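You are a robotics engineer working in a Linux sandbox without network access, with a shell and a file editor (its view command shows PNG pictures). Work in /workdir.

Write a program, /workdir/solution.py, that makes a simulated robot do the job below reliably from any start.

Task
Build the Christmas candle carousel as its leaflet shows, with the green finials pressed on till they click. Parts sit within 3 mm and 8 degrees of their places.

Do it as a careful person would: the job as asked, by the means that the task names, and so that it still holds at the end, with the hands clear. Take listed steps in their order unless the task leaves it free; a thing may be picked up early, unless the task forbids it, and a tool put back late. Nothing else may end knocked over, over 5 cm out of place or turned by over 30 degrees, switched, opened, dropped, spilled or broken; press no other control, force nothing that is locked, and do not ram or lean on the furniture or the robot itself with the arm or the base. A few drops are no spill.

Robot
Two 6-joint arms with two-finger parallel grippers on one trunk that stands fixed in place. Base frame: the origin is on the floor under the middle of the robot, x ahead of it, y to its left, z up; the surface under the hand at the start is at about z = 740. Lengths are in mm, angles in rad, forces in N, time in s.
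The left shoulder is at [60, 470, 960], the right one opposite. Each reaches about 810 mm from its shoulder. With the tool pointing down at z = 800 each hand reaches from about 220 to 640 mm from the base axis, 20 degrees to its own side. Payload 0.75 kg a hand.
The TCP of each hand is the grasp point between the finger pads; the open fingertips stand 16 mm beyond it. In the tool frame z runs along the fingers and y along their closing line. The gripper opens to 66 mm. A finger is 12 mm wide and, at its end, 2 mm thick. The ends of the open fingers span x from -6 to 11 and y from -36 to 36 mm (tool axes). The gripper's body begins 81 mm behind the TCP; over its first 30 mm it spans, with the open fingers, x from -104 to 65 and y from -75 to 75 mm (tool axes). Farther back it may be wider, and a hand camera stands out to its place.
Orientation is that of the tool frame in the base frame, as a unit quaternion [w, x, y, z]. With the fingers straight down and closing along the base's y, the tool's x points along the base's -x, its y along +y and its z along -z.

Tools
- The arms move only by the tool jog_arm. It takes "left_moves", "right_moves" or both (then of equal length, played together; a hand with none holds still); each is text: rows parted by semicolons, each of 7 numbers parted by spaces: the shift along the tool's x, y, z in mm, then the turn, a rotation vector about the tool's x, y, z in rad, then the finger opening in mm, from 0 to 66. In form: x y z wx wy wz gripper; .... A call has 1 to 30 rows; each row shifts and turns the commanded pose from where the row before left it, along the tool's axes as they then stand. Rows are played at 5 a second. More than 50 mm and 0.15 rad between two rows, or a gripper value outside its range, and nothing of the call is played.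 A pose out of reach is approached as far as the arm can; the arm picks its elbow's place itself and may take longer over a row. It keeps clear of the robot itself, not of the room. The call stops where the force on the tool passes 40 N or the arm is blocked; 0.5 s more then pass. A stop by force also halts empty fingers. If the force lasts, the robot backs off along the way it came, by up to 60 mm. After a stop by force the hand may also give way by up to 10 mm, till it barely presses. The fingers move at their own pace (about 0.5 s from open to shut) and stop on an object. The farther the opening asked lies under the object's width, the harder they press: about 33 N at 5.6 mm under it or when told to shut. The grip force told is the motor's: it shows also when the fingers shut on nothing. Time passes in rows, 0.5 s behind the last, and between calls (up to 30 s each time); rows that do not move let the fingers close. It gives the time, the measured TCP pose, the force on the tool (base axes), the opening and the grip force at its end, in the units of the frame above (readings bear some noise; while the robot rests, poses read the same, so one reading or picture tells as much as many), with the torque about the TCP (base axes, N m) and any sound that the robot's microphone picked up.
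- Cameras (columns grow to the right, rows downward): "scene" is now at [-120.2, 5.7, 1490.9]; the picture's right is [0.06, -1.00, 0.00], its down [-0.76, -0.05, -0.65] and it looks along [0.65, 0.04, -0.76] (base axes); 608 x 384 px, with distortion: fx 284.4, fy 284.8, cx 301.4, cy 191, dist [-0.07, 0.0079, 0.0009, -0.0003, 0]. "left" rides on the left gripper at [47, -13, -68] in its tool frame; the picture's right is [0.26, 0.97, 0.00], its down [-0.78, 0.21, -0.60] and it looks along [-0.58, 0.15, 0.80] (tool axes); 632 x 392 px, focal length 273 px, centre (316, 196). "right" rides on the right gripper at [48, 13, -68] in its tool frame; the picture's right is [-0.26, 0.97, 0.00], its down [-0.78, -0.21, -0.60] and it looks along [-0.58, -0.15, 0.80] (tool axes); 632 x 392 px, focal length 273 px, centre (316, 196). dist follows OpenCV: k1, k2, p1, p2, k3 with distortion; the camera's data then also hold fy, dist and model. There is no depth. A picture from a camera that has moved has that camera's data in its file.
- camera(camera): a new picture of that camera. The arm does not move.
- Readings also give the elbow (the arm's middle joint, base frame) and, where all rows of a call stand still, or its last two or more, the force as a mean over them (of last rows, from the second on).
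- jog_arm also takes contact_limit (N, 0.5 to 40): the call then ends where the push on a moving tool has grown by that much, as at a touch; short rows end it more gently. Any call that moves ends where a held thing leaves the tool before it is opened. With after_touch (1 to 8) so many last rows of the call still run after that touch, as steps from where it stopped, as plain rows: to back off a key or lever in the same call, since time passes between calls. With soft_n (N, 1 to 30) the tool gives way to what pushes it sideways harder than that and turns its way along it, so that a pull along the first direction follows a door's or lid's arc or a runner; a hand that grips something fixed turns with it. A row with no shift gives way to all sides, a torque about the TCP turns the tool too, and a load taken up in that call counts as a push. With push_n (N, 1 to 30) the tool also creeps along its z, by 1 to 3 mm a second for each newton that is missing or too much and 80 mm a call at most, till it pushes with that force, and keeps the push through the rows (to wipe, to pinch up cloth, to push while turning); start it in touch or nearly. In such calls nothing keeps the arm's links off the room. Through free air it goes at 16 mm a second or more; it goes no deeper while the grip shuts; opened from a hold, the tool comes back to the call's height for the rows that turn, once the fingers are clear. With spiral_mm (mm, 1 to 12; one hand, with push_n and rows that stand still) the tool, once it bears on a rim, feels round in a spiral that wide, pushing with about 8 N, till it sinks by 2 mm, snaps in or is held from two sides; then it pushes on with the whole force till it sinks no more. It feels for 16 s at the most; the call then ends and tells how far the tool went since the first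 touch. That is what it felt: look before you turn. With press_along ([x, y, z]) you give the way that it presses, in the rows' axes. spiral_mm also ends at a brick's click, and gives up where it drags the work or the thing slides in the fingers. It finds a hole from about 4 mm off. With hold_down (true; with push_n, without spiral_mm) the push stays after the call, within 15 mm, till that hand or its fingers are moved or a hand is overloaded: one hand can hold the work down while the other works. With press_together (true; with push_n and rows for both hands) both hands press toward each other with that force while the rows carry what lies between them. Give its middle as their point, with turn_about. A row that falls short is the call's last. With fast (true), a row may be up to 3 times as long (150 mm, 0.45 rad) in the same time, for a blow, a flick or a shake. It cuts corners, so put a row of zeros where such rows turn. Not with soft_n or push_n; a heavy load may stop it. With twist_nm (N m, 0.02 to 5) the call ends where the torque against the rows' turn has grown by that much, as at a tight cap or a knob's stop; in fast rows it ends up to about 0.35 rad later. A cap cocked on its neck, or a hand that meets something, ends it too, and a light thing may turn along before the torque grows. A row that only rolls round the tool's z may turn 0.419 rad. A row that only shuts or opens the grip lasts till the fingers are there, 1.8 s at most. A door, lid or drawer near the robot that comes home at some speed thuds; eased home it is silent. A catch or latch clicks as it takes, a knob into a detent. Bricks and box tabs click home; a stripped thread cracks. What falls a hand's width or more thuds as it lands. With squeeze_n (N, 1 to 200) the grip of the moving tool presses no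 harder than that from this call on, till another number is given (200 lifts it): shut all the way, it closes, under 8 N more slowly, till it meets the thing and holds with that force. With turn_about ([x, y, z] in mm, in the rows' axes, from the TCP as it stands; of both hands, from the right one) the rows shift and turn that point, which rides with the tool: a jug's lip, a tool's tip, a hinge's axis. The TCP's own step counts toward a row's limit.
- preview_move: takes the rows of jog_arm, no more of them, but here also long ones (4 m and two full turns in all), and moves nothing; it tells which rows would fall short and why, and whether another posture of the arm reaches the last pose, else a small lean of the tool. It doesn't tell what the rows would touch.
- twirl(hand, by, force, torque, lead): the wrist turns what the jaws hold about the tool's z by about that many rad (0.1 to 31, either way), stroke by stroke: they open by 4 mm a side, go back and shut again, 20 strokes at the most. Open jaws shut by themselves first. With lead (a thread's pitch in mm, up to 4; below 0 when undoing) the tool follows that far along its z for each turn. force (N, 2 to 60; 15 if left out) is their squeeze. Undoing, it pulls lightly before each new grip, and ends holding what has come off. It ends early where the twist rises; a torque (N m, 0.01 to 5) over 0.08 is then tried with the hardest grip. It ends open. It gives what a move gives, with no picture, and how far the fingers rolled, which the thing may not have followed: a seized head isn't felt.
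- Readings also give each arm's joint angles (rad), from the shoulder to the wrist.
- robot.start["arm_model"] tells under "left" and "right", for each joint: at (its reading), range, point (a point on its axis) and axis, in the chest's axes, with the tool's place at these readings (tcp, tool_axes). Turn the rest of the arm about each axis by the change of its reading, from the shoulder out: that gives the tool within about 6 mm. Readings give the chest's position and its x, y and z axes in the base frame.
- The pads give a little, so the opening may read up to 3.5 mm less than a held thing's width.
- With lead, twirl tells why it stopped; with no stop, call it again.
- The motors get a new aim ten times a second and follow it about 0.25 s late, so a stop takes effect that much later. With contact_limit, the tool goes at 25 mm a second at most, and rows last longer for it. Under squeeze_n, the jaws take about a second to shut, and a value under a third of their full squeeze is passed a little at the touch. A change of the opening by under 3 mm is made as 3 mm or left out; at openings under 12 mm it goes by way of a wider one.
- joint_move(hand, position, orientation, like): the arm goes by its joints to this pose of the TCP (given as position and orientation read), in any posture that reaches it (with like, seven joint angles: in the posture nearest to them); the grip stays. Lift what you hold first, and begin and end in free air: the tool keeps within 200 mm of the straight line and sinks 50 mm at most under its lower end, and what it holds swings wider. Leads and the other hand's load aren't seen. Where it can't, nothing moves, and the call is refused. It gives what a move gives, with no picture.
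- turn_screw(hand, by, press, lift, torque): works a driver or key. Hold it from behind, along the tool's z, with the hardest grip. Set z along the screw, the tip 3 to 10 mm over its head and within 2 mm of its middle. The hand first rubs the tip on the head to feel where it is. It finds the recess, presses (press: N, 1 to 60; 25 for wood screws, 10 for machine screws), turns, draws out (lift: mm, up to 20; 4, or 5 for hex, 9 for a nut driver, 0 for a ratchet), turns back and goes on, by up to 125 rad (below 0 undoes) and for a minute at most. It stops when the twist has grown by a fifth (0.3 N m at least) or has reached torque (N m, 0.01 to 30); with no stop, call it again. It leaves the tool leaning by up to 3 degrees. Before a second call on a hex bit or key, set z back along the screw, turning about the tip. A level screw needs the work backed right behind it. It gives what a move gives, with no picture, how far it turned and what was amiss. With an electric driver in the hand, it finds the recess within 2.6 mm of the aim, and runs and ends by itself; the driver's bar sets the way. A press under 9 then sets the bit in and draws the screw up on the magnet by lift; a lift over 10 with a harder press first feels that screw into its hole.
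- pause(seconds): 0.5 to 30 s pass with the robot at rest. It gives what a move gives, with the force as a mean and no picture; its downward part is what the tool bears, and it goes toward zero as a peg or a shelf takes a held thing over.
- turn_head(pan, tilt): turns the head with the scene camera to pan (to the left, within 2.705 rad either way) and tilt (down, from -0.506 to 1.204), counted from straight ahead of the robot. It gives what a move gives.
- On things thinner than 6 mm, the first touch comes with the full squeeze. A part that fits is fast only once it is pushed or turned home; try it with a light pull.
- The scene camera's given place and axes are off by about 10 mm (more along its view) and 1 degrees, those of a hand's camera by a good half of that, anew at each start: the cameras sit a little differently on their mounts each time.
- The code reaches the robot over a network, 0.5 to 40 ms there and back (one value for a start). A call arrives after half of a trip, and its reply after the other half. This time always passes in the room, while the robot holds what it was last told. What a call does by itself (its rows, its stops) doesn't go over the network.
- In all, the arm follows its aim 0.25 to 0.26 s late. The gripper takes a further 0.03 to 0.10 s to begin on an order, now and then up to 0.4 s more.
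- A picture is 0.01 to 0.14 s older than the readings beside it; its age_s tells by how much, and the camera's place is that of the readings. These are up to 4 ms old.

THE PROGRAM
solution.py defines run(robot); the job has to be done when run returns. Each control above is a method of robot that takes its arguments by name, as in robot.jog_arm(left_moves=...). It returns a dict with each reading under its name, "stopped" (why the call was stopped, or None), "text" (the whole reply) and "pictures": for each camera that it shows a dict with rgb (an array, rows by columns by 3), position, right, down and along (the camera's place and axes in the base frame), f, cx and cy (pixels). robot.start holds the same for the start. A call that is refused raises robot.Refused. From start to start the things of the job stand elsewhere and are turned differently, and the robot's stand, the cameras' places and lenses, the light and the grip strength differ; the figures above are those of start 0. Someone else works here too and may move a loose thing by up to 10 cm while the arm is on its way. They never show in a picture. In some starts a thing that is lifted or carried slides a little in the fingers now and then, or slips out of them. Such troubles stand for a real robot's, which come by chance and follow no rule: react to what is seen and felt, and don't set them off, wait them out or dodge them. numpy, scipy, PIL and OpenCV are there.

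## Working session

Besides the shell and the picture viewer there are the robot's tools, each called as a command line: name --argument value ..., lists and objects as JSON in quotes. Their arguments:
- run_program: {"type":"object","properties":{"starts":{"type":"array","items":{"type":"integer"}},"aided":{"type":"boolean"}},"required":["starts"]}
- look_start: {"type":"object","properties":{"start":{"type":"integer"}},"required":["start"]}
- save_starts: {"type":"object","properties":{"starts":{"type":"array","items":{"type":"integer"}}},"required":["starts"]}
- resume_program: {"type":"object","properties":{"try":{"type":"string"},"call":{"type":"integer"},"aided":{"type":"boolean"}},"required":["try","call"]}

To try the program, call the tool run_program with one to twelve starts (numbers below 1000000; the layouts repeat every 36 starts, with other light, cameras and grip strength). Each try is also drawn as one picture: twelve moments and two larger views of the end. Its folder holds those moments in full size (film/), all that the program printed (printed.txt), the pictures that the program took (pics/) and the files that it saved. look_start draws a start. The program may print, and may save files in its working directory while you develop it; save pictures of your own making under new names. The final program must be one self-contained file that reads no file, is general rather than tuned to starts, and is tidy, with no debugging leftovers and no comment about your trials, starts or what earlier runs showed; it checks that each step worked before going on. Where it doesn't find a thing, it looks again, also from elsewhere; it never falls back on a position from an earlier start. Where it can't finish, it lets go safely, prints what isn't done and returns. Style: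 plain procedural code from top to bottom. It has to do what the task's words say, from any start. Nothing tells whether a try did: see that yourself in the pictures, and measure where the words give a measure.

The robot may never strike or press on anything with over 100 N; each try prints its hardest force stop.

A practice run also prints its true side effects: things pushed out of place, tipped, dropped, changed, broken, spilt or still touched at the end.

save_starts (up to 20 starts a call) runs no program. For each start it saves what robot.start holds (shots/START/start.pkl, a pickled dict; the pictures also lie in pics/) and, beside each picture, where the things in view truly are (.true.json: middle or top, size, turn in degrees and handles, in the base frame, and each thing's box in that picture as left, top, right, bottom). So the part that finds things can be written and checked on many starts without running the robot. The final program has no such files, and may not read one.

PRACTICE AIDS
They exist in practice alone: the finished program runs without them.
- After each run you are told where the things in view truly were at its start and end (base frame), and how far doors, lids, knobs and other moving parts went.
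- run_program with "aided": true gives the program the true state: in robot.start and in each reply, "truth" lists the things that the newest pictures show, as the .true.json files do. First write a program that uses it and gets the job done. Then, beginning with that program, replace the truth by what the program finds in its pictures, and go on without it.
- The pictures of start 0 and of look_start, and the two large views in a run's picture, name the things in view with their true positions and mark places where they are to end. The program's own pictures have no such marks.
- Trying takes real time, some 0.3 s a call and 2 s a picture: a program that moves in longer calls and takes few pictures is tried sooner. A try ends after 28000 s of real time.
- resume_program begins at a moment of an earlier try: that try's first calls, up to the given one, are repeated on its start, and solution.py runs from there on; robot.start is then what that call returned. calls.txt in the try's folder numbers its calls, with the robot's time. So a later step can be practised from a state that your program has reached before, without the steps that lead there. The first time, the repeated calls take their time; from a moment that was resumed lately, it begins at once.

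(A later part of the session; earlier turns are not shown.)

```bash
cd /workdir && ls && wc -l src/* && cat build.py && cat src/i_calibrate.py src/z_main.py
```

```text
build.py
chk
dev
lg
old
pics
runs
shots
solution.py
src
start0
tmp
   106 src/a_geom.py
    95 src/b_shapes.py
   277 src/c_vision.py
    89 src/d_arm.py
    91 src/e_clear.py
   235 src/f_move.py
    86 src/g_look.py
   334 src/h_find.py
   154 src/i_calibrate.py
   279 src/j_plan.py
   231 src/k_skills.py
   249 src/z_main.py
  2226 total
import glob,sys,re,ast
def source(dev,extra=None):
    s='\n\n'.join(open(f).read() for f in sorted(glob.glob('/workdir/src/*.py')))
    if dev: return s+'\n\n'+open('/workdir/dev/hooks.py').read()+('\n'+open(extra).read() if extra else '')+'\nrun=dbg_wrap(run)\n'
    drop=set()
    for n in ast.walk(ast.parse(s)):
        if isinstance(n,ast.Expr) and isinstance(n.value,ast.Call) and getattr(n.value.func,'id','').startswith('dbg'):
            drop|=set(range(n.lineno,n.end_lineno+1))
    return ''.join(l for i,l in enumerate(s.splitlines(True),1) if i not in drop).replace(' as refusal:',':')
if __name__=='__main__':
    dev=sys.argv[1]=='dev'
    s=source(dev,sys.argv[2] if len(sys.argv)>2 else None);compile(s,'s','exec')
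    open('/workdir/solution.py','w').write(s);print(len(s.splitlines()),'lines')
# ---------------------------------------------------------------- calibrating the arms

def find_layout(robot):
    """Finds the base and the boards with the head's camera."""
    SURROUNDINGS[:] = [node(shift([560, 0, TABLE_TOP]), slab(400, 900, -40, 0, PALE)),
                       node(shift([0, 0, TABLE_TOP]), slab(175, 560, 0, 160))]
    SURROUNDINGS.extend(node(shift(arm['shoulder']), slab(60, 60, -80, 45)) for arm in ARMS)
    SURROUNDINGS.append(node(shift([560, 0, TABLE_TOP]), slab(130, 600, 0, 180)))
    for arm in ARMS:
        park(arm)
    for pan, tilt in ((0, 0.85), (0.2, 0.75), (-0.2, 0.95)):
        hear(robot.turn_head(pan=pan, tilt=tilt))
        view = look_from_head(robot)
        THINGS.clear()
        for kind in ('board', 'base', 'rack'):
            unused = dict(view, free=view['free'] & ~covered_by(view, THINGS, 0))
            for score, T in guesses(unused, kind, (470, 60), (280, 640))[:1]:
                if score > 0.2:
                    THINGS.append(make_thing(kind, T))
                    fit([view], THINGS[-1:], [loosely(THINGS[-1], 10, 0.1, 0.001, 0.1)], backdrop(), (3, 3, 2))
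        if len(THINGS) == 3:
            return view
    raise Trouble('the base and the boards are not to be seen')


def finger_contrast(view, shifts):
    """For the camera shifted by each of these: the share of the fingertips' outline that parts dark from bright."""
    edges = edges_of(view, view['parent'], [view['parent']])
    near = (edges['outward'] != 0) & (edges['local'][:, 2] > -10)
    pixels = project(view, apply(inverse(view['T']), edges['local'][near])[:, None] - shifts)
    step = 2.5 * (edges['outward'][:, None] * edges['normals'])[near, None]
    inside, outside = (lookup(view['smooth'], places).max(2) for places in (pixels - step, pixels + step))
    return np.mean(outside > 1.5 * inside + 15, 0)


def find_mount(arm):
    """Finds where the camera sits on the hand from how it sees the fingers; tells whether they were clear."""
    view = look(arm, masked=False)
    across, depths = np.arange(-15, 15, 0.7), np.arange(-32, 32, 1.5)
    contrasts = [finger_contrast(dict(view, T=view['T'] @ rise(depth)), grid(across, across, [0])) for depth in depths]
    view['T'] = view['T'] @ shift(grid(across, across, depths)[np.argmax(np.transpose(contrasts))])
    fit([view], [view['parent']], [(view, [5, 5, 5, 0.008, 0.008, 0.008])], reaches=(6, 4, 3, 2, 2))
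    clear = finger_contrast(view, np.zeros((1, 3)))[0] > 0.75
    dbg('mount', arm['name'], between(arm['mount'], view['T']) * [1, 1, 1, 1e3, 1e3, 1e3], finger_contrast(view, np.zeros((1, 3))))
    dbg_draw('fingers', [view], [view['parent']])
    if clear:
        arm.update(mount=view['T'], tint=table_tint(view))
    return clear


def take_fix(arm, view):
    """Notes where the tool stands to the base, as this view shows it."""
    base, tool = the('base'), view['parent']
    T = seek(view, base, 56, 24, (-0.08, 0, 0.08)) if len(arm['fixes']) < 4 else seek(view, base, 20, 8)
    tool['T'] = base['T'] @ inverse(T) @ tool['T']
    for reaches in ((12, 10, 8, 6), (6, 4, 3, 2, 2)):
        spread = fit([view], [base], [(tool, [20, 20, 20, 0.08, 0.08, 0.08])], backdrop(), reaches)
    dbg(base['share'] < 0.65 and ('fix', arm['name'], base['share'], between(tool_at(arm, arm['q']), tool['T'])))
    dbg_draw('fix', [view], [base])
    if base['share'] > 0.55:
        spread = spread + np.diag(np.square([0.25, 0.25, 0.25, 0.001, 0.001, 0.001]))
        arm['fixes'].append((arm['q'], inverse(base['T']) @ tool['T'], inverse(np.linalg.cholesky(spread))))


def solve_fixes():
    """Finds the arms' errors and the place of the base that best explain all fixes; returns the worst misfit."""
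    base = the('base')
    start = base['T']
    own_spread = [0.02, 0.012, 0.012, 0.06, 0.04, 0.05, 1.2, 1, 1.5, 0.008, 0.008, 0.001, 3, 3, 3, 0.007, 0.007, 0.001]
    spread = np.r_[own_spread, own_spread, 30, 30, 0.1]

    def misses(x):
        values = x * spread
        base['T'] = start @ shift([values[36], values[37], 0]) @ rz(values[38])
        found = [x]
        for arm, (offsets, flange, footing) in zip(ARMS, values[:36].reshape(2, 3, 6)):
            arm.update(offsets=offsets, flange=twist(flange),
                       footing=shift(arm['shoulder']) @ twist(footing) @ shift(-arm['shoulder']))
            if arm['fixes']:
                q, seen, weight = map(np.array, zip(*arm['fixes']))
                found.append((weight @ between(base['T'] @ seen, tool_at(arm, q))[..., None]).ravel())
        return np.concatenate(found)

    return np.abs(misses(least_squares(misses, np.zeros(39), loss='soft_l1', f_scale=2.5, max_nfev=25).x)).max()


def calibrate(arm):
    """Looks at the base in postures that differ as much as may be."""
    middle = heart(the('base'))
    q = outlooks(arm, middle, (190, 250, 320, 390), (-0.5, 0, 0.5))[1]
    q = q[(strain(arm, q, steering=False) < 1) & (np.abs(q[:, 3]) < 1.7) & (np.abs(q[:, 5]) < 2.3)]
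    q = q[room(arm, q, 66, obstacles(), None, 14) > 11]
    taken, mounted = [], False
    goal = viewpoint(arm, middle, (250, 300, 350), 0.9, heading(middle - arm['shoulder']))
    while len(arm['fixes']) < 12 and len(taken) < 17:
        taken.append(goal)
        if route(arm, goal):
            travel(arm, goal)
            grip(arm, 66)
            mounted = mounted or find_mount(arm)
            if mounted:
                take_fix(arm, look(arm))
                solve_fixes()
        novelty = length((q[:, None] - taken) * [2, 2, 1.5, 1, 1, 0.7]).min(1)
        goal = q[np.argmin(np.abs(novelty - 1.2 * (len(arm['fixes']) + 0.3)))]
    misfit = solve_fixes()
    dbg('offsets', arm['name'], len(taken), misfit, arm['offsets'] * 1e3, the('base')['T'][:3, 3])
    if len(arm['fixes']) < 9 or misfit > 6:
        raise Trouble('the %s arm could not be calibrated' % arm['name'])


def survey(robot):
    """Calibrates the arms and finds all things."""
    ARMS[:] = [make_arm(robot, 'left', 1), make_arm(robot, 'right', -1)]
    hear(robot.pause(seconds=0.5))
    head = find_layout(robot)
    base, rack, board = the('base'), the('rack'), the('board')
    middle = shift(base['T'][:3, 3])
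    back_wall = node(middle @ shift([150, 0, 0]) @ ry(0.4) @ shift([100, 0, 0]), slab(100, 900, 0, 400))
    unseen = [node(middle @ shift([0, 450, 0]), slab(320, 340, 0, 140)),
              node(middle @ shift([0, -450, 0]), slab(320, 330, 0, 180))]
    beside_table = [node(shift(board['T'][:3, 3] + [300, -425, 0]), slab(300, 200, 0, 600)),
                    node(middle @ shift([0, -700, 0]), slab(500, 200, 0, 110)),
                    node(middle @ shift([0, 860, 0]), slab(500, 200, 0, 280))]
    SURROUNDINGS[-1:] = beside_table + [back_wall] + unseen
    for arm in ARMS:
        calibrate(arm)
        park(arm)
    base['home'] = node(base['T'])
    for item in (head, rack, board, *beside_table):
        item['T'] = shift(base['T'][:3, 3]) @ inverse(middle) @ item['T']
    right = [look_at(ARMS[1], heart(board) + [x, y, 0], (250, 290, 330), slope, azimuth)
             for x, y, slope, azimuth in ((0, 0, 0.85, 0), (-30, 0, 1.4, 0.5), (40, 0, 0.9, 1.3))]
    park(ARMS[1])
    left = [look_at(ARMS[0], heart(rack) + [x, y, 0], (240, 280, 320), slope, azimuth)
            for x, y, slope, azimuth in ((0, 0, 0.8, 0), (-80, 0, 1.4, 0), (70, -70, 1.4, 0), (110, 0, 0.9, -1.4),
                                         (60, 170, 1.5, 0), (90, 190, 0.4, 0), (90, 230, 0.9, 1.2))]
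    dbg_save('surveyed')
    if not (track(left, rack, 45, (-0.04, 0, 0.04)) and track(right, board, 45, (-0.04, 0, 0.04))):
        raise Trouble('the boards are not to be seen from the hands')
    fit([head], flat_things(), [(head, [20, 20, 20, 0.03, 0.03, 0.03])], backdrop(), (8, 6, 4, 3, 2))
    THINGS.append(make_thing('leaflet', shift(base['T'][:3, 3] + [185, -40, 0]) @ ry(0.56)))
    del SURROUNDINGS[-2:]
    if track([head], the('leaflet'), 140, np.arange(-0.16, 0.17, 0.04)):
        SURROUNDINGS.pop()
    stock_rack(left)
    fit(left, [rack] + every('pillar') + every('candle'), [loosely(rack, 3, 0.5, 0.002, 0.03)], backdrop(), (4, 3, 2))
    for part in every('pillar') + every('candle'):
        part['sure'] = refine(left, part) > 0.5
        dbg('stock', part['kind'], part['T'][:3, 3], support(best_views(left, part, 5), part))
    find_cloth(left + [head])
    hunt(('platform', 'cross', 'rotor'), heart(board), right)
    with suppress(Trouble):
        hunt(('singer', 'finial'), heart(rack), left)
# ---------------------------------------------------------------- the job

STEPS = ('platform', 'singer', 'pillar', 'cross', 'finial', 'candle', 'rotor')


def find_base(reach, spins):
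    """Looks for the base from above and from the side; returns the views."""
    base = the('base')
    views = [view_of(heart(base), (240, 280, 330, 400), slope, ignored=carousel()) for slope in (1.3, 0.7)]
    if not track(views, base, reach, spins):
        base.pop('goal', None)
        if not (track(views, base, 120, np.arange(-0.7, 0.8, 0.1)) and track(views, base, 12, (-0.1, 0, 0.1))):
            raise Trouble('the base is not to be found')
    return views


def find_board(flat):
    """If a part by this board is in doubt, looks whether the board was pushed; then all parts by it are in doubt."""
    near = [part for part in resting(*carousel()) if part['kind'] in STEPS and distances(heart(part), [flat]) < 100]
    if all(part['sure'] for part in near):
        return
    for part in near:
        if distances(heart(part) * [1, 1, 0] + [0, 0, TABLE_TOP], [flat]) < 1:
            hang(part, flat, world(part))
    before = flat['T']
    views = [view_of(heart(flat), (270, 310, 360, 420), slope, ignored=near) for slope in (1.3, 0.8)]
    if not track(views, flat, 45, (-0.1, -0.05, 0, 0.05, 0.1)):
        track(views, flat, 120, np.arange(-0.5, 0.6, 0.1))
    dbg('board moved', flat['kind'], between(before, flat['T']))
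    if length(between(before, flat['T']) * [1, 1, 0, 0, 0, 100]) < 3:
        flat['T'] = before
    else:
        for part in near:
            part['sure'] = False


def handy_pose(base):
    """A pose near the base's own that is nearer to the robot and has the far cup turned toward one of the arms: toward
    the left one, which serves the rack, if that can reach it."""
    moves = np.array([(-way * np.cos(a), way * np.sin(a), 0) for way, a in grid((0, 20, 36), np.arange(-0.9, 1, 0.15))])
    passed = base['T'][:3, 3] + [0, 0, 9] + np.multiply.outer((0.3, 0.6, 1), moves)
    gaps = distances(passed, resting(base)).min(0) - 104.6
    T = shift(moves[np.argmin(moves[:, 0] - 8 * np.minimum(gaps, 6) - 0.2 * gaps)]) @ base['T']
    from_left, from_right = (length((T[:3, 3] - arm['shoulder'])[:2]) for arm in ARMS)
    wanted = 0.47 if from_left < max(665, from_right + 30) else -0.47
    return T @ rz(np.clip(wrap(wanted - heading(T[:3, 0]), np.pi / 2), -0.46, 0.46))


def turn_base():
    """Turns the base a little and draws it nearer by a cup, or the hand could not get at the far cup."""
    base = the('base')
    goal = base.setdefault('goal', handy_pose(base))
    cups = [node(shift([x, y, 18.3]), None, base, kind='cup') for x, y in CUPS]
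    for _ in range(4):
        off = between(goal, base['T'])
        dbg('base off', off)
        if length(off[:2]) < 7 and abs(off[5]) < 0.03:
            return
        ways = np.array([length(((goal - base['T']) @ cup['T'])[:3, 3]) for cup in cups])
        drag(*easiest(cups, -3 * ways / ways.max()), goal @ inverse(base['T']))
        find_base(45, np.sign(off[5]) * np.arange(-0.15, 0.5, 0.05))
        goal = base.setdefault('goal', handy_pose(base))


def note_if_seated(part, seat):
    """Tells whether a part was seen on the seat, and then notes that it belongs to the carousel."""
    part['seated'] = part['sure'] and sits(part, seat)
    if part['seated']:
        hang(part, seat['parent'], world(part))
        part['seat'] = seat
    return part['seated']


def carry(arm, take, put):
    """Takes a part from one place to another. A hold at which this fails is shunned from then on."""
    part = take['place']
    FAILED_HOLDS.append(take['tool'])
    pick(arm, take)
    FAILED_HOLDS[-1] = put['tool']
    set_down(arm, put)
    if put['place']['gates'] and not part['sure']:
        raise Trouble('the %s does not sit right' % part['kind'])
    FAILED_HOLDS.pop()


def fasten_finials():
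    """Presses the finials on their pins, the newest first, till each was heard to click."""
    finials = sorted(in_place('finial'), key=lambda finial: finial['presses'])
    for finial in finials[:1] + finials:
        if clicks() < len(finials):
            finial['presses'] += 1
            press_home(finial)
    if clicks() < len(finials):
        raise Trouble('a finial does not click')


def loose_parts(kind):
    """The parts of a kind that are yet to be set, all of them seen closely."""
    for _ in range(8):
        hunt([kind], heart(the('base')), [])
        doubtful = [part for part in every(kind) if not part['sure']]
        if not doubtful:
            return [part for part in every(kind) if not part['seated']]
        examine(doubtful[0])
    raise Trouble('a %s is not to be seen clearly' % kind)


def hemmed_in_finials():
    """The finials so near the base that the hands could not get at them once the pillars stand."""
    if all(distances(heart(finial), every('base')) > 90 for finial in every('finial')):
        return []
    finials = loose_parts('finial')
    frame = make_shape(bulk=posts(SOCKETS, 13, 0, 165) + posts([(0, 0)], 60, 0, 165))
    SURROUNDINGS.append(node(the('base')['T'], frame))
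    hemmed_in = [finial for finial in finials if holds(finial, finial, every('pillar'))['least'].min() > 3]
    SURROUNDINGS.pop()
    return [finial for finial in hemmed_in if distances(heart(finial), every('base')) < 90]


def bring_out(parts):
    """Lifts one of the parts that lie too near something into the open; tells whether it did."""
    chosen = next(filter(None, map(plan_rescue, parts)), None)
    if chosen:
        rescue(*chosen)
        find_board(the('rack'))
    return bool(chosen)


def advance(kind):
    """Makes one move that brings a part of this kind nearer to its seat."""
    if kind == 'pillar' and len(free_seats(kind)) == 2:
        finials = hemmed_in_finials()
        aside = plan_aside(finials, seats('pillar'))
        if aside:
            carry(*aside)
        if aside or bring_out(finials):
            return
    parts, seat = loose_parts(kind), free_seats(kind)[0]
    if any(note_if_seated(part, seat) for part in parts):
        return
    chosen = plan(parts, seat)
    if chosen is None and bring_out(parts):
        return
    chosen = chosen or next(filter(None, map(plan_clearing, parts)), None)
    if chosen is None:
        for part in parts:
            part['sure'] = False
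        raise Trouble('there is no way to set a %s' % kind)
    carry(*chosen)
    note_if_seated(chosen[1]['place'], seat)


def inspect():
    """Looks whether the parts that were set, and are not held fast by now, still sit; tells whether all do."""
    for flat in every('rack') + every('board'):
        with suppress(Trouble):
            find_board(flat)
    views, seated = find_base(12, (0,)), [part for part in THINGS if part['seated']]
    latest = max((part['kind'] for part in seated), key=STEPS.index, default=None)
    fast = latest == 'finial' and clicks() >= len(in_place('finial'))
    for part in seated:
        dbg('inspect', part['kind'], support(views, part))
        if part['kind'] in (latest, 'candle') and not fast and support(views, part) < 0.3:
            part['sure'] = False
            examine(part)
            note_if_seated(part, part['seat'])
    return all(part['seated'] for part in seated)


def free_hands():
    """Puts down what a hand still holds, notes what it has lost, and draws both hands back."""
    for arm in ARMS:
        part = arm['held']
        if part is not None and arm['width'] <= EMPTY:
            fallen = tool_at(arm, arm['q']) @ part['T']
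            hang(part, None, standing_on(part['kind'], fallen, floor_under(fallen[:3, 3])))
            arm['held'] = None
        elif part is not None:
            glide(arm, rise(headroom(part['home'])) @ tool_at(arm, arm['q']), 4.0)
            part['width'] = arm['width'] + 1
            find_in_hand([look(arm)], part)
            if the('base')['share'] < 0.5:
                find_base(12, (0,))
            park(other_arm(arm))
            set_down(arm, plan_held(arm, free_seats(part['kind'])[:1] if part['kind'] == undone()[0] else []))
    for arm in ARMS:
        get_clear(arm)
        park(arm)


def undone():
    return [kind for kind in STEPS if len(in_place(kind)) < KINDS[kind]['count']]


def build(robot):
    """Works through the leaflet's steps; after any trouble it frees the hands and looks the work over."""
    stalls, upset = [], False
    for _ in range(150):
        dbg_save('s%d' % _)
        try:
            if upset or not undone():
                free_hands()
                upset = False
                if inspect() and not undone():
                    return free_hands()
            elif undone()[0] == 'platform':
                turn_base()
            if undone():
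                advance(undone()[0])
            fasten_finials()
        except (Trouble, robot.Refused) as refusal:
            dbg('TROUBLE', refusal)
            upset = True
            stalls.append(sum(part['seated'] for part in THINGS))
            if stalls.count(stalls[-1]) > 10:
                raise
    raise Trouble('the work does not come to an end')


def give_up(robot):
    """Sets down what the hands hold, where they are if it goes no other way, and draws them back."""
    with suppress(Trouble, robot.Refused):
        free_hands()
    for arm in ARMS:
        with suppress(Trouble, robot.Refused):
            if arm['held'] is not None:
                T = tool_at(arm, arm['q'])
                glide(arm, rise(TABLE_TOP - T[2, 3]) @ T, 5.0, contact_limit=12)
                let_go(arm, arm['width'] + 8, None, tool_at(arm, arm['q']) @ arm['held']['T'])
            park(arm)


def run(robot):
    try:
        try:
            survey(robot)
        except Trouble as refusal:
            dbg('TROUBLE in survey', refusal)
            free_hands()
            survey(robot)
        dbg_save('found')
        build(robot)
    except (Trouble, robot.Refused) as trouble:
        print('Stopped because %s.' % trouble)
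        give_up(robot)
    for kind in undone():
        print('Not done: %s, %d of %d in place.' % (kind, len(in_place(kind)), KINDS[kind]['count']))
    if clicks() < len(in_place('finial')):
        print('Not done: only %d of the finials clicked.' % clicks())
```

```bash
cd /workdir && cat src/d_arm.py src/e_clear.py src/f_move.py
```

```text
# ---------------------------------------------------------------- the arms' geometry

UPPER_ARM, FOREARM, HAND = np.array([59.55, 0, 300]), 300.0, 199.75
LOWEST = np.array([-2.0, -1.8, 0.04, -3.05, -1.83, -3.05])
HIGHEST = np.array([2.0, 1.25, 2.85, 3.05, 2.2, 3.05])
PARKED = np.array([0.0, -0.75, 2.0, 0.0, 1.6, 0.0])
POINTING_DOWN = ry(np.pi)
GIVE = np.array([0, 5, 2.5, 15, 9.5, 0]) * 1e-6  # rad for each N mm on a joint
SWEEP = np.array([550, 550, 400, 150, 200, 80])  # about how many mm the hand moves for each rad of a joint
ARMS, THINGS, SURROUNDINGS, SOUNDS, FAILED_HOLDS = [], [], [], [], []


def make_arm(robot, name, side):
    mount = shift([48.8, -12.5 * side, -67.7]) @ rz(-0.26 * side) @ ry(-0.638) @ rz(np.pi / 2)
    return dict(robot=robot, name=name, side=side, shoulder=np.array([60, 470.0 * side, 960]), mount=mount,
                tint=np.ones(3), footing=np.eye(4), offsets=np.zeros(6), flange=np.eye(4), trim=np.eye(4), fixes=[],
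                command=None, opening=66.0, held=None)


def other_arm(arm):
    return ARMS[arm is ARMS[0]]


def links(arm, q):
    """Poses of shoulder, elbow, wrist and tool at the joint angles q."""
    q = np.moveaxis(np.asarray(q, float), -1, 0)
    shoulder = shift(arm['shoulder']) @ rz(q[0]) @ ry(q[1])
    elbow = shoulder @ shift(UPPER_ARM) @ ry(q[2])
    wrist = elbow @ rise(FOREARM) @ rz(q[3]) @ ry(q[4])
    return shoulder, elbow, wrist, wrist @ rise(HAND) @ rz(q[5])


def tool_at(arm, q):
    """Where the calibrated tool is when the joints read q."""
    return arm['trim'] @ arm['footing'] @ links(arm, q + arm['offsets'])[3] @ arm['flange']


def joints_for(arm, T, bent):
    """Joint readings that bring the tool to T with the wrist bent this way (1 or -1); the arm is straight if T is
    out of reach."""
    T = inverse(arm['trim'] @ arm['footing']) @ T @ inverse(arm['flange'])
    wrist = T[..., :3, 3] - HAND * T[..., :3, 2] - arm['shoulder']
    upper, kink = length(UPPER_ARM), np.arctan2(UPPER_ARM[0], UPPER_ARM[2])
    bend = np.arccos(np.clip((length(wrist) ** 2 - upper ** 2 - FOREARM ** 2) / (2 * upper * FOREARM), -1, 1))
    pitch = (np.arctan2(length(wrist[..., :2]), wrist[..., 2])
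             - np.arctan2(FOREARM * np.sin(bend), upper + FOREARM * np.cos(bend)))
    rest = ry(-pitch - bend) @ rz(-heading(wrist)) @ T
    return np.stack([heading(wrist), pitch - kink, bend + kink,
                     np.arctan2(bent * rest[..., 1, 2], bent * rest[..., 0, 2]), bent * lean(rest),
                     np.arctan2(bent * rest[..., 2, 1], -bent * rest[..., 2, 0])], -1) - arm['offsets']


def wrist_bent(arm, q):
    return np.sign(q[..., 4] + arm['offsets'][4])


def strain(arm, q, steering=True):
    """A cost of joint angles, endless where they are of no use. Steering needs a bent wrist."""
    margin = np.minimum(q - LOWEST, HIGHEST - q).min(-1)
    bend, wrist = q[..., 2] - 0.2, np.abs(q[..., 4] + arm['offsets'][4]) if steering else 1.0
    cost = (3 * np.maximum(0.25 - margin, 0) + 2 * np.maximum(0.6 - bend, 0) + 4 * np.maximum(0.55 - wrist, 0)
            + 0.1 * q[..., 3] ** 2 + 0.03 * q[..., 5] ** 2)
    return np.where((margin > 0.07) & (bend > 0.27) & (wrist > 0.3), cost, np.inf)


def joint_lines(arm, q):
    """A point on each joint's axis, and the axes."""
    shoulder, elbow, wrist, tool = (T[:3] for T in links(arm, q))
    return (np.array([shoulder[:, 3]] * 2 + [elbow[:, 3]] + [wrist[:, 3]] * 3),
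            np.array([(0, 0, 1), shoulder[:, 1], elbow[:, 1], elbow[:, 2], wrist[:, 1], tool[:, 2]]))


def levers(arm, q, point=(0, 0, 0)):
    """How far a point of the tool moves for a turn of each joint."""
    places, axes = joint_lines(arm, q)
    return np.cross(axes, apply(links(arm, q)[3], point) - places)


def play_of(arm, q):
    """How far each joint's command lies off its reading under the arm's weight, and the friction's share to
    either side of that."""
    places, axes = joint_lines(arm, q)
    torque = np.zeros(6)
    for mass, middle, joints in ((0.8, places[3] + 90 * axes[5], 6), (0.75, (places[2] + places[3]) / 2, 3),
                                 (0.8, 0.3 * places[1] + 0.7 * places[2], 2)):
        torque[:joints] += (np.cross(middle - places[:joints], [0, 0, -0.00981 * mass]) * axes[:joints]).sum(1)
    sag = [0, -4.3, 0, 0, -0.3, 0] - torque * [0, 2.85, 1.45, 13, 6, 0]
    friction = [2.3, 10.2, 4.0, 2.1, 2.8, 1.8] + np.abs(torque) * [0, 1.4, 0, 0, 0, 0]
    return sag / 1000, friction / 1000
# ---------------------------------------------------------------- keeping clear of things

def hand_balls():
    """Balls (x, y, z, radius) that fill the shut hand, and for each the side of the finger that it is on."""
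    balls = []
    for z, count in ((15.1, 4), (13, 4), (10, 3), (6, 3), (1, 3), (-5, 3), (-13, 3), (-23, 3), (-35, 3), (-52, 3)):
        radius = min(0.8 + 0.24 * (FINGERTIP - z), 13)
        half = min(4.8 + 0.33 * (FINGERTIP - z), 26) - 0.8 * radius
        balls += [(PAD_X + x, side * radius, z, radius, side)
                  for x in np.linspace(-half, half, count) for side in (-1, 1)]
    balls += [(x, y, -85, 16, 0) for x, y in grid((-16, 14), np.linspace(-62, 62, 7))]
    balls += [(-6, 0, -120, 33, 0), (-6, 0, -145, 33, 0), (-55, 0, -116, 27, 0), (-82, 0, -116, 29, 0),
              (57, 0, -82, 27, 0), (0, 0, -170, 42, 0), (0, 0, -200, 45, 0)]
    return np.array(balls)[:, :4], np.array(balls)[:, 4]


HAND_BALLS, FINGER_SIDES = hand_balls()


def balls_of(shape):
    """Balls that roughly fill a part."""
    balls = []
    for x, y, _, _, radius, bottom, top in shape['bulk']:
        if radius > 20:
            balls += [(*place, (bottom + top) / 2, 9) for place in ring(radius - 8, 20)]
        elif radius > 0:
            inset = min(radius, (top - bottom) / 2)
            balls += [(x, y, z, radius) for z in np.linspace(bottom + inset, top - inset, int((top - bottom) / 11) + 1)]
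    return np.array(balls)


def arm_balls(arm, q, width, load=None):
    """Middles and radii of balls that fill hand, forearm and load, and how unsure the place of each is."""
    local, sides = HAND_BALLS, FINGER_SIDES
    doubt = np.clip(1 + (FINGERTIP - local[:, 2]) / 100, 1, 3)
    if load is not None:
        balls = balls_of(load['shape'])
        local = np.r_[local, np.c_[apply(load['T'], balls[:, :3]), balls[:, 3]]]
        doubt, sides = np.r_[doubt, np.ones(len(balls))], np.r_[sides, np.zeros(len(balls))]
    tool = tool_at(arm, q)
    hand = apply(tool, local[:, :3]) + np.multiply.outer(width, sides / 2)[..., None] * tool[..., None, :3, 1]
    forearm = apply(links(arm, q + arm['offsets'])[1], grid([0], [0], [0, 70, 130, 190, 245]))
    return np.concatenate([hand, forearm], -2), np.r_[local[:, 3], [42] * 5], np.r_[doubt, [3] * 5]


def distances(points, things, beyond=np.inf):
    """Distances from points to the bulk of the things; those past beyond are not worked out."""
    flat = points.reshape(-1, 3).astype(np.float32)
    nearest = np.broadcast_to(beyond, points.shape[:-1]).astype(np.float32).ravel()
    squares = (flat ** 2).sum(1)
    for thing in things:
        T, shape = world(thing).astype(np.float32), thing['shape']
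        middle = apply(T, shape['middle']).astype(np.float32)
        near = np.nonzero(squares - flat @ (2 * middle) + middle @ middle < (nearest + float(shape['reach'])) ** 2)[0]
        if len(near):
            px, py, pz = T[:3, :3].T @ (flat[near] - T[:3, 3]).T
            least = nearest[near]
            for x, y, half_x, half_y, radius, bottom, top in shape['bulk'].tolist():
                dx, dy = np.maximum(np.abs(px - x) - half_x, 0), np.maximum(np.abs(py - y) - half_y, 0)
                out, up = np.sqrt(dx * dx + dy * dy) - radius, np.maximum(bottom - pz, pz - top)
                least = np.minimum(least, np.sqrt(np.maximum(out, 0) ** 2 + np.maximum(up, 0) ** 2))
            nearest[near] = least
    return nearest.reshape(points.shape[:-1])


def room(arm, q, width, things, load=None, enough=8.0, sway=0.0):
    """The least gap between the arm at q and the things, in mm at the fingertips; other parts need more, and so does
    an arm that sways."""
    middles, radii, doubt = arm_balls(arm, q, width, load)
    doubt = doubt + sway
    return ((distances(middles, things, radii + enough * doubt) - radii) / doubt).min(-1)


HAND_BULK = make_shape(bulk=[(PAD_X, 0, 8, 40, 4, -10, 16), (0, 0, 20, 55, 6, -70, -10), (0, 0, 25, 70, 6, -100, -70),
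                             (-17, 0, 82, 22, 6, -138, -62), (0, 0, 0, 0, 45, -245, -100)])
FOREARM_BULK = make_shape(bulk=[(0, 0, 0, 0, 48, -45, 345)])


def arm_bulk(arm, q=None):
    q = arm['q'] if q is None else q
    return [node(tool_at(arm, q), HAND_BULK), node(links(arm, q)[1], FOREARM_BULK)]


def resting(*but):
    """The things that are in no hand, but for those given."""
    left_out = [arm['held'] for arm in ARMS] + list(but)
    return [thing for thing in THINGS if not among(thing, left_out)]


def obstacles(*but):
    return resting(*but) + SURROUNDINGS
# ---------------------------------------------------------------- moving the arms

def hear(reply):
    """Notes the readings of a reply. The position reads finer than the joints, so it corrects them."""
    for arm in ARMS:
        name, mirror = arm['name'], -arm['side']
        q = np.array(reply[name + '_joint angles'])[[0, 1, 3, 4, 5, 6]] * [mirror, 1, 1, mirror, 1, mirror]
        q += (reply[name + '_position'] - links(arm, q)[3][:3, 3]) @ np.linalg.pinv(levers(arm, q))
        arm.update(q=q, width=reply[name + '_gripper_width'])
    SOUNDS.extend((reply.get('heard') or '').replace(',', ' ').split())
    dbg(reply.get('heard') and ('HEARD', reply['heard']) or None)
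    return reply


def stopped_by_friction(arm, reply):
    """Whether a stop on force was as mild as those that the joints' friction sets off in a stretched arm."""
    force = re.search(r'(\d+) N', reply['stopped'] or '')
    return force is not None and int(force[1]) < 52 and arm['q'][2] < 1.1


def joint_move(arm, command):
    """Sends the joints to a command; tells whether the robot took it."""
    T, mirror, start = links(arm, command)[3], -arm['side'], arm['q']
    try:
        reply = hear(arm['robot'].joint_move(
            hand=arm['name'], position=T[:3, 3].tolist(),
            orientation=np.roll(Rotation.from_matrix(T[:3, :3]).as_quat(), 1).tolist(),
            like=np.insert(command * [mirror, 1, 1, mirror, 1, mirror], 2, 0).tolist()))
    except arm['robot'].Refused as refusal:
        dbg('REFUSED', arm['name'], refusal, command)
        return False
    arm['command'] = None
    if stopped_by_friction(arm, reply) and (np.abs(command - start) - np.abs(command - arm['q'])) @ SWEEP > 8:
        dbg('FRICTION STOPPED', reply['stopped'], arm['q'] - command)
        return joint_move(arm, command)
    if reply['stopped'] or length(between(T, links(arm, arm['q'])[3]) * [1, 1, 1, 400, 400, 400]) > 90:
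        dbg('JM STOPPED', reply['stopped'], arm['q'] - command)
        raise Trouble('the %s arm was stopped on its way' % arm['name'])
    arm['command'] = command
    return True


def jog(arm, rows, **options):
    text = ';'.join(' '.join('%.5f' % value for value in (*row, arm['opening'])) for row in rows)
    reply = hear(arm['robot'].jog_arm(**{arm['name'] + '_moves': text}, **options))
    if reply['stopped'] or 'out of reach' in reply['text']:
        dbg('JOG', arm['name'], reply['stopped'], reply['text'][:300])
        arm['command'] = None
    return reply


def grip(arm, opening):
    arm['opening'] = min(float(opening), 66.0)
    return jog(arm, np.zeros((2, 6)))


def check_grip(arm):
    """Raises trouble if the opening shows that the held part is gone or has slid to a much thinner place."""
    part = arm['held']
    if part is not None and not max(0.55 * part['width'], EMPTY) < arm['width'] < part['width'] + 5:
        raise Trouble('the %s is not in the fingers as it was meant to be' % part['kind'])


def steer(arm, commands, **options):
    """Leads the joints' command from where it is through these. Returns the last reply."""
    poses = links(arm, [arm['command'], *commands])[3]
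    rows = []
    for start, end in zip(poses, poses[1:]):
        step = between(start, end)
        count = int(max(length(step[:3]) / 49, length(step[3:]) / 0.148)) + 1
        rows += [between(twist(step * k / count), twist(step * (k + 1) / count)) for k in range(count)]
    arm['command'] = commands[-1]
    for first in range(0, len(rows), 30):
        reply = jog(arm, rows[first:first + 30], **options)
        if arm['command'] is None:
            break
    return reply


def follow(arm, path, **options):
    """Leads the joints through the readings on a path, allowing for sag and friction. Returns the last reply."""
    if arm['command'] is None and not joint_move(arm, arm['q'] + play_of(arm, arm['q'])[0]):
        arm['command'] = arm['q']
    commands, last = [arm['command']], arm['q']
    for q in path:
        sag, friction = play_of(arm, q)
        taut = np.clip(commands[-1] - last - sag, -friction, friction)
        moved = np.clip((q - last) / 0.0002, -1, 1)
        commands.append(q + sag + moved * friction + (1 - np.abs(moved)) * taut)
        last = q
    return steer(arm, commands[1:], **options)


def glide(arm, T, pace=8.0, **options):
    """Moves the tool straight to T, by so many mm a row."""
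    start = tool_at(arm, arm['q'])
    step = between(start, T)
    count = int(max(length(step[:3]), 150 * length(step[3:])) / pace) + 2
    shares = np.arange(1, count + 1) / count
    poses = np.array([start @ twist(step * share) for share in 1.5 * shares - 0.5 * shares ** 2])
    path = joints_for(arm, poses, wrist_bent(arm, arm['q']))
    if np.abs(np.diff(np.r_[[arm['q']], path], axis=0)).max() > 0.6:
        raise Trouble('the wrist cannot follow')
    return follow(arm, path, **options)


def settle(arm, T, pace):
    """Glides to T and aims beyond it while the tool falls short; returns by how much it misses in the end."""
    aim = T
    for good_enough in (1.1, 1.1, 2.2, 2.2, 2.2):
        glide(arm, aim, pace)
        miss = (T - tool_at(arm, arm['q']))[:3, 3]
        dbg('  settle', miss)
        if arm['command'] is None or length(miss * [1, 1, 0.5]) < good_enough and length(miss) < 3:
            break
        aim = shift(np.clip(0.4 * miss, -1, 1)) @ aim
    return length(miss)


def detours(arm, q):
    """Joint readings that have the hand ever farther up and away from where it is at q."""
    T, raising = tool_at(arm, q), np.array([0, -1, 0.25, 0, 0, 0])
    homeward = shift(70 * unit((arm['shoulder'] - T[:3, 3]) * [1, 1, 0]))
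    moved = joints_for(arm, np.array([rise(60) @ T, rise(130) @ T, rise(40) @ T @ rise(-80), T @ rise(-90),
                                      homeward @ rise(30) @ T]), wrist_bent(arm, q))
    folded = np.r_[q[0], PARKED[1:3], q[3:]]
    found = np.array([q + 0.15 * raising, *moved[:2], q + 0.35 * raising, *moved[2:], q + 0.6 * raising, folded])
    return [q] + list(np.clip(found, LOWEST + 0.1, HIGHEST - 0.1))


def freedom(trip, stops):
    """The least room on the way through the stops, as a share of what is needed: less near the trip's ends, and more
    between the stops, where the arm sways."""
    arm = trip['arm']
    passed = np.concatenate([np.linspace(a, b, int(np.abs((b - a) * [3, 3, 2, 1, 1, 0.6]).max() / 0.04) + 2)[1:]
                             for a, b in zip(stops, stops[1:])])
    away = np.abs(passed[:, None] - [*trip['ends'], *stops]) @ SWEEP
    needed = np.clip(away[:, :2] / 8, trip['wanted'], 12).min(1)
    sway = np.clip(away.min(1, keepdims=True) / 80 - 0.5, 0, 1.5)
    return (room(arm, passed, arm['width'], trip['things'], arm['held'], 14, sway) / needed).min()


def explore(trip, least):
    """Grows a tree of ways with this much freedom from each end of a trip; returns the stops on a way through both,
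    or None if they do not meet."""
    chance = np.random.default_rng(len(FAILED_HOLDS))
    trees = [[[q]] for q in trip['ends']]
    for number in range(900):
        own, other = trees[number % 2], trees[1 - number % 2]
        way = own[int(len(own) * chance.random() ** 0.7)]
        q = np.clip(way[-1] + chance.normal(size=6) * chance.choice((8, 20, 50)) / SWEEP, LOWEST + 0.1, HIGHEST - 0.1)
        if q[2] > 0.4 and freedom(trip, [way[-1], q]) > least:
            own.append(way + [q])
            onward = min(other, key=lambda way: np.abs(way[-1] - q) @ SWEEP)
            if freedom(trip, [q, onward[-1]]) > least:
                stops = (own[-1] + onward[::-1])[::1 - 2 * (number % 2)]
                for k in reversed(range(1, len(stops) - 1)):
                    if freedom(trip, [stops[k - 1], stops[k + 1]]) > least:
                        del stops[k]
                return stops
    return None


def route(arm, goal, least_detour=0):
    """Joint readings to pass on a free way to the goal, or None if there is none."""
    things, ends = obstacles() + arm_bulk(other_arm(arm)), np.array([arm['q'], goal])
    trip = dict(arm=arm, things=things, ends=ends,
                wanted=np.clip(0.7 * room(arm, ends, arm['width'], things, arm['held'], 14), 0.5, 10))
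    outward, inward = detours(arm, arm['q']), detours(arm, goal)
    best, most = None, 0.3
    for first, second in sorted(grid(*[range(least_detour, len(outward))] * 2).astype(int).tolist(), key=sum):
        stops = [arm['q']] + [outward[first]] * (first > 0) + [inward[second]] * (second > 0) + [goal]
        share = freedom(trip, stops)
        if share > most and min(q[2] for q in stops[1:]) > 0.4:
            best, most = stops, share
        if most >= 1:
            break
    dbg(most < 1 and ('route room', arm['name'], most, trip['wanted']))
    for least in (0.7, 0.4):
        stops = most < least and explore(trip, least)
        if stops:
            dbg('explored', least, len(stops))
            best, most = stops, least
    return best and best[1:]


def swing(arm, q, halvings=5):
    """Turns all joints evenly to q; tells whether they went. What the robot refuses as one joint move goes in rows
    or in halves."""
    check_grip(arm)
    sag, friction = play_of(arm, q)
    if joint_move(arm, q + sag + np.sign(q - arm['q']) * friction):
        return True
    path = np.linspace(arm['q'], q, int(np.abs((q - arm['q']) * [3, 3, 2, 1, 1, 1]).max() / 0.08) + 3)
    if np.isinf(strain(arm, path)).any():
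        return halvings and swing(arm, path.mean(0), halvings - 1) and swing(arm, q, halvings - 1)
    follow(arm, path[1:])
    if arm['command'] is None:
        raise Trouble('the %s arm was stopped on its way' % arm['name'])
    return np.abs(arm['q'] - q).max() < 0.05


def travel(arm, goal):
    """Moves the arm through free air to these joint readings."""
    for least_detour in (0, 1, 3, 5):
        stops = route(arm, goal, least_detour)
        if stops is None and least_detour < 3:
            get_clear(arm)
        if stops and all(swing(arm, q) for q in stops):
            arm['trim'] = np.eye(4)
            if length((tool_at(arm, arm['q']) - tool_at(arm, goal))[:3, 3]) > 9:
                dbg('ARRIVAL', arm['q'] - goal)
                swing(arm, goal)
                dbg('ARRIVAL then', arm['q'] - goal)
            return
    raise Trouble('there is no free way for the %s arm' % arm['name'])


def get_clear(arm):
    """Draws the hand a short way straight out from among the things, if it is that near them."""
    if room(arm, arm['q'], arm['width'], obstacles(), arm['held']) < 4:
        T, up = tool_at(arm, arm['q']), np.array([0, 0, 1])
        ways = unit([up, -T[:3, 2], up - T[:3, 2], arm['shoulder'] - T[:3, 3]])
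        q = joints_for(arm, shift(np.multiply.outer(range(4, 41, 4), ways)) @ T, wrist_bent(arm, arm['q']))
        gaps = room(arm, q, arm['width'], obstacles(), arm['held']) - np.isinf(strain(arm, q, steering=False))
        dbg('get clear', arm['name'], gaps.sum(0))
        glide(arm, shift(40 * ways[gaps.sum(0).argmax()]) @ T, 4.0)


def park(arm):
    """Draws an arm back, and first the other one if that is in its way."""
    if np.abs(arm['q'] - PARKED).max() > 0.1:
        if other_arm(arm)['held'] is None and route(arm, PARKED) is None:
            travel(other_arm(arm), PARKED)
        travel(arm, PARKED)
```

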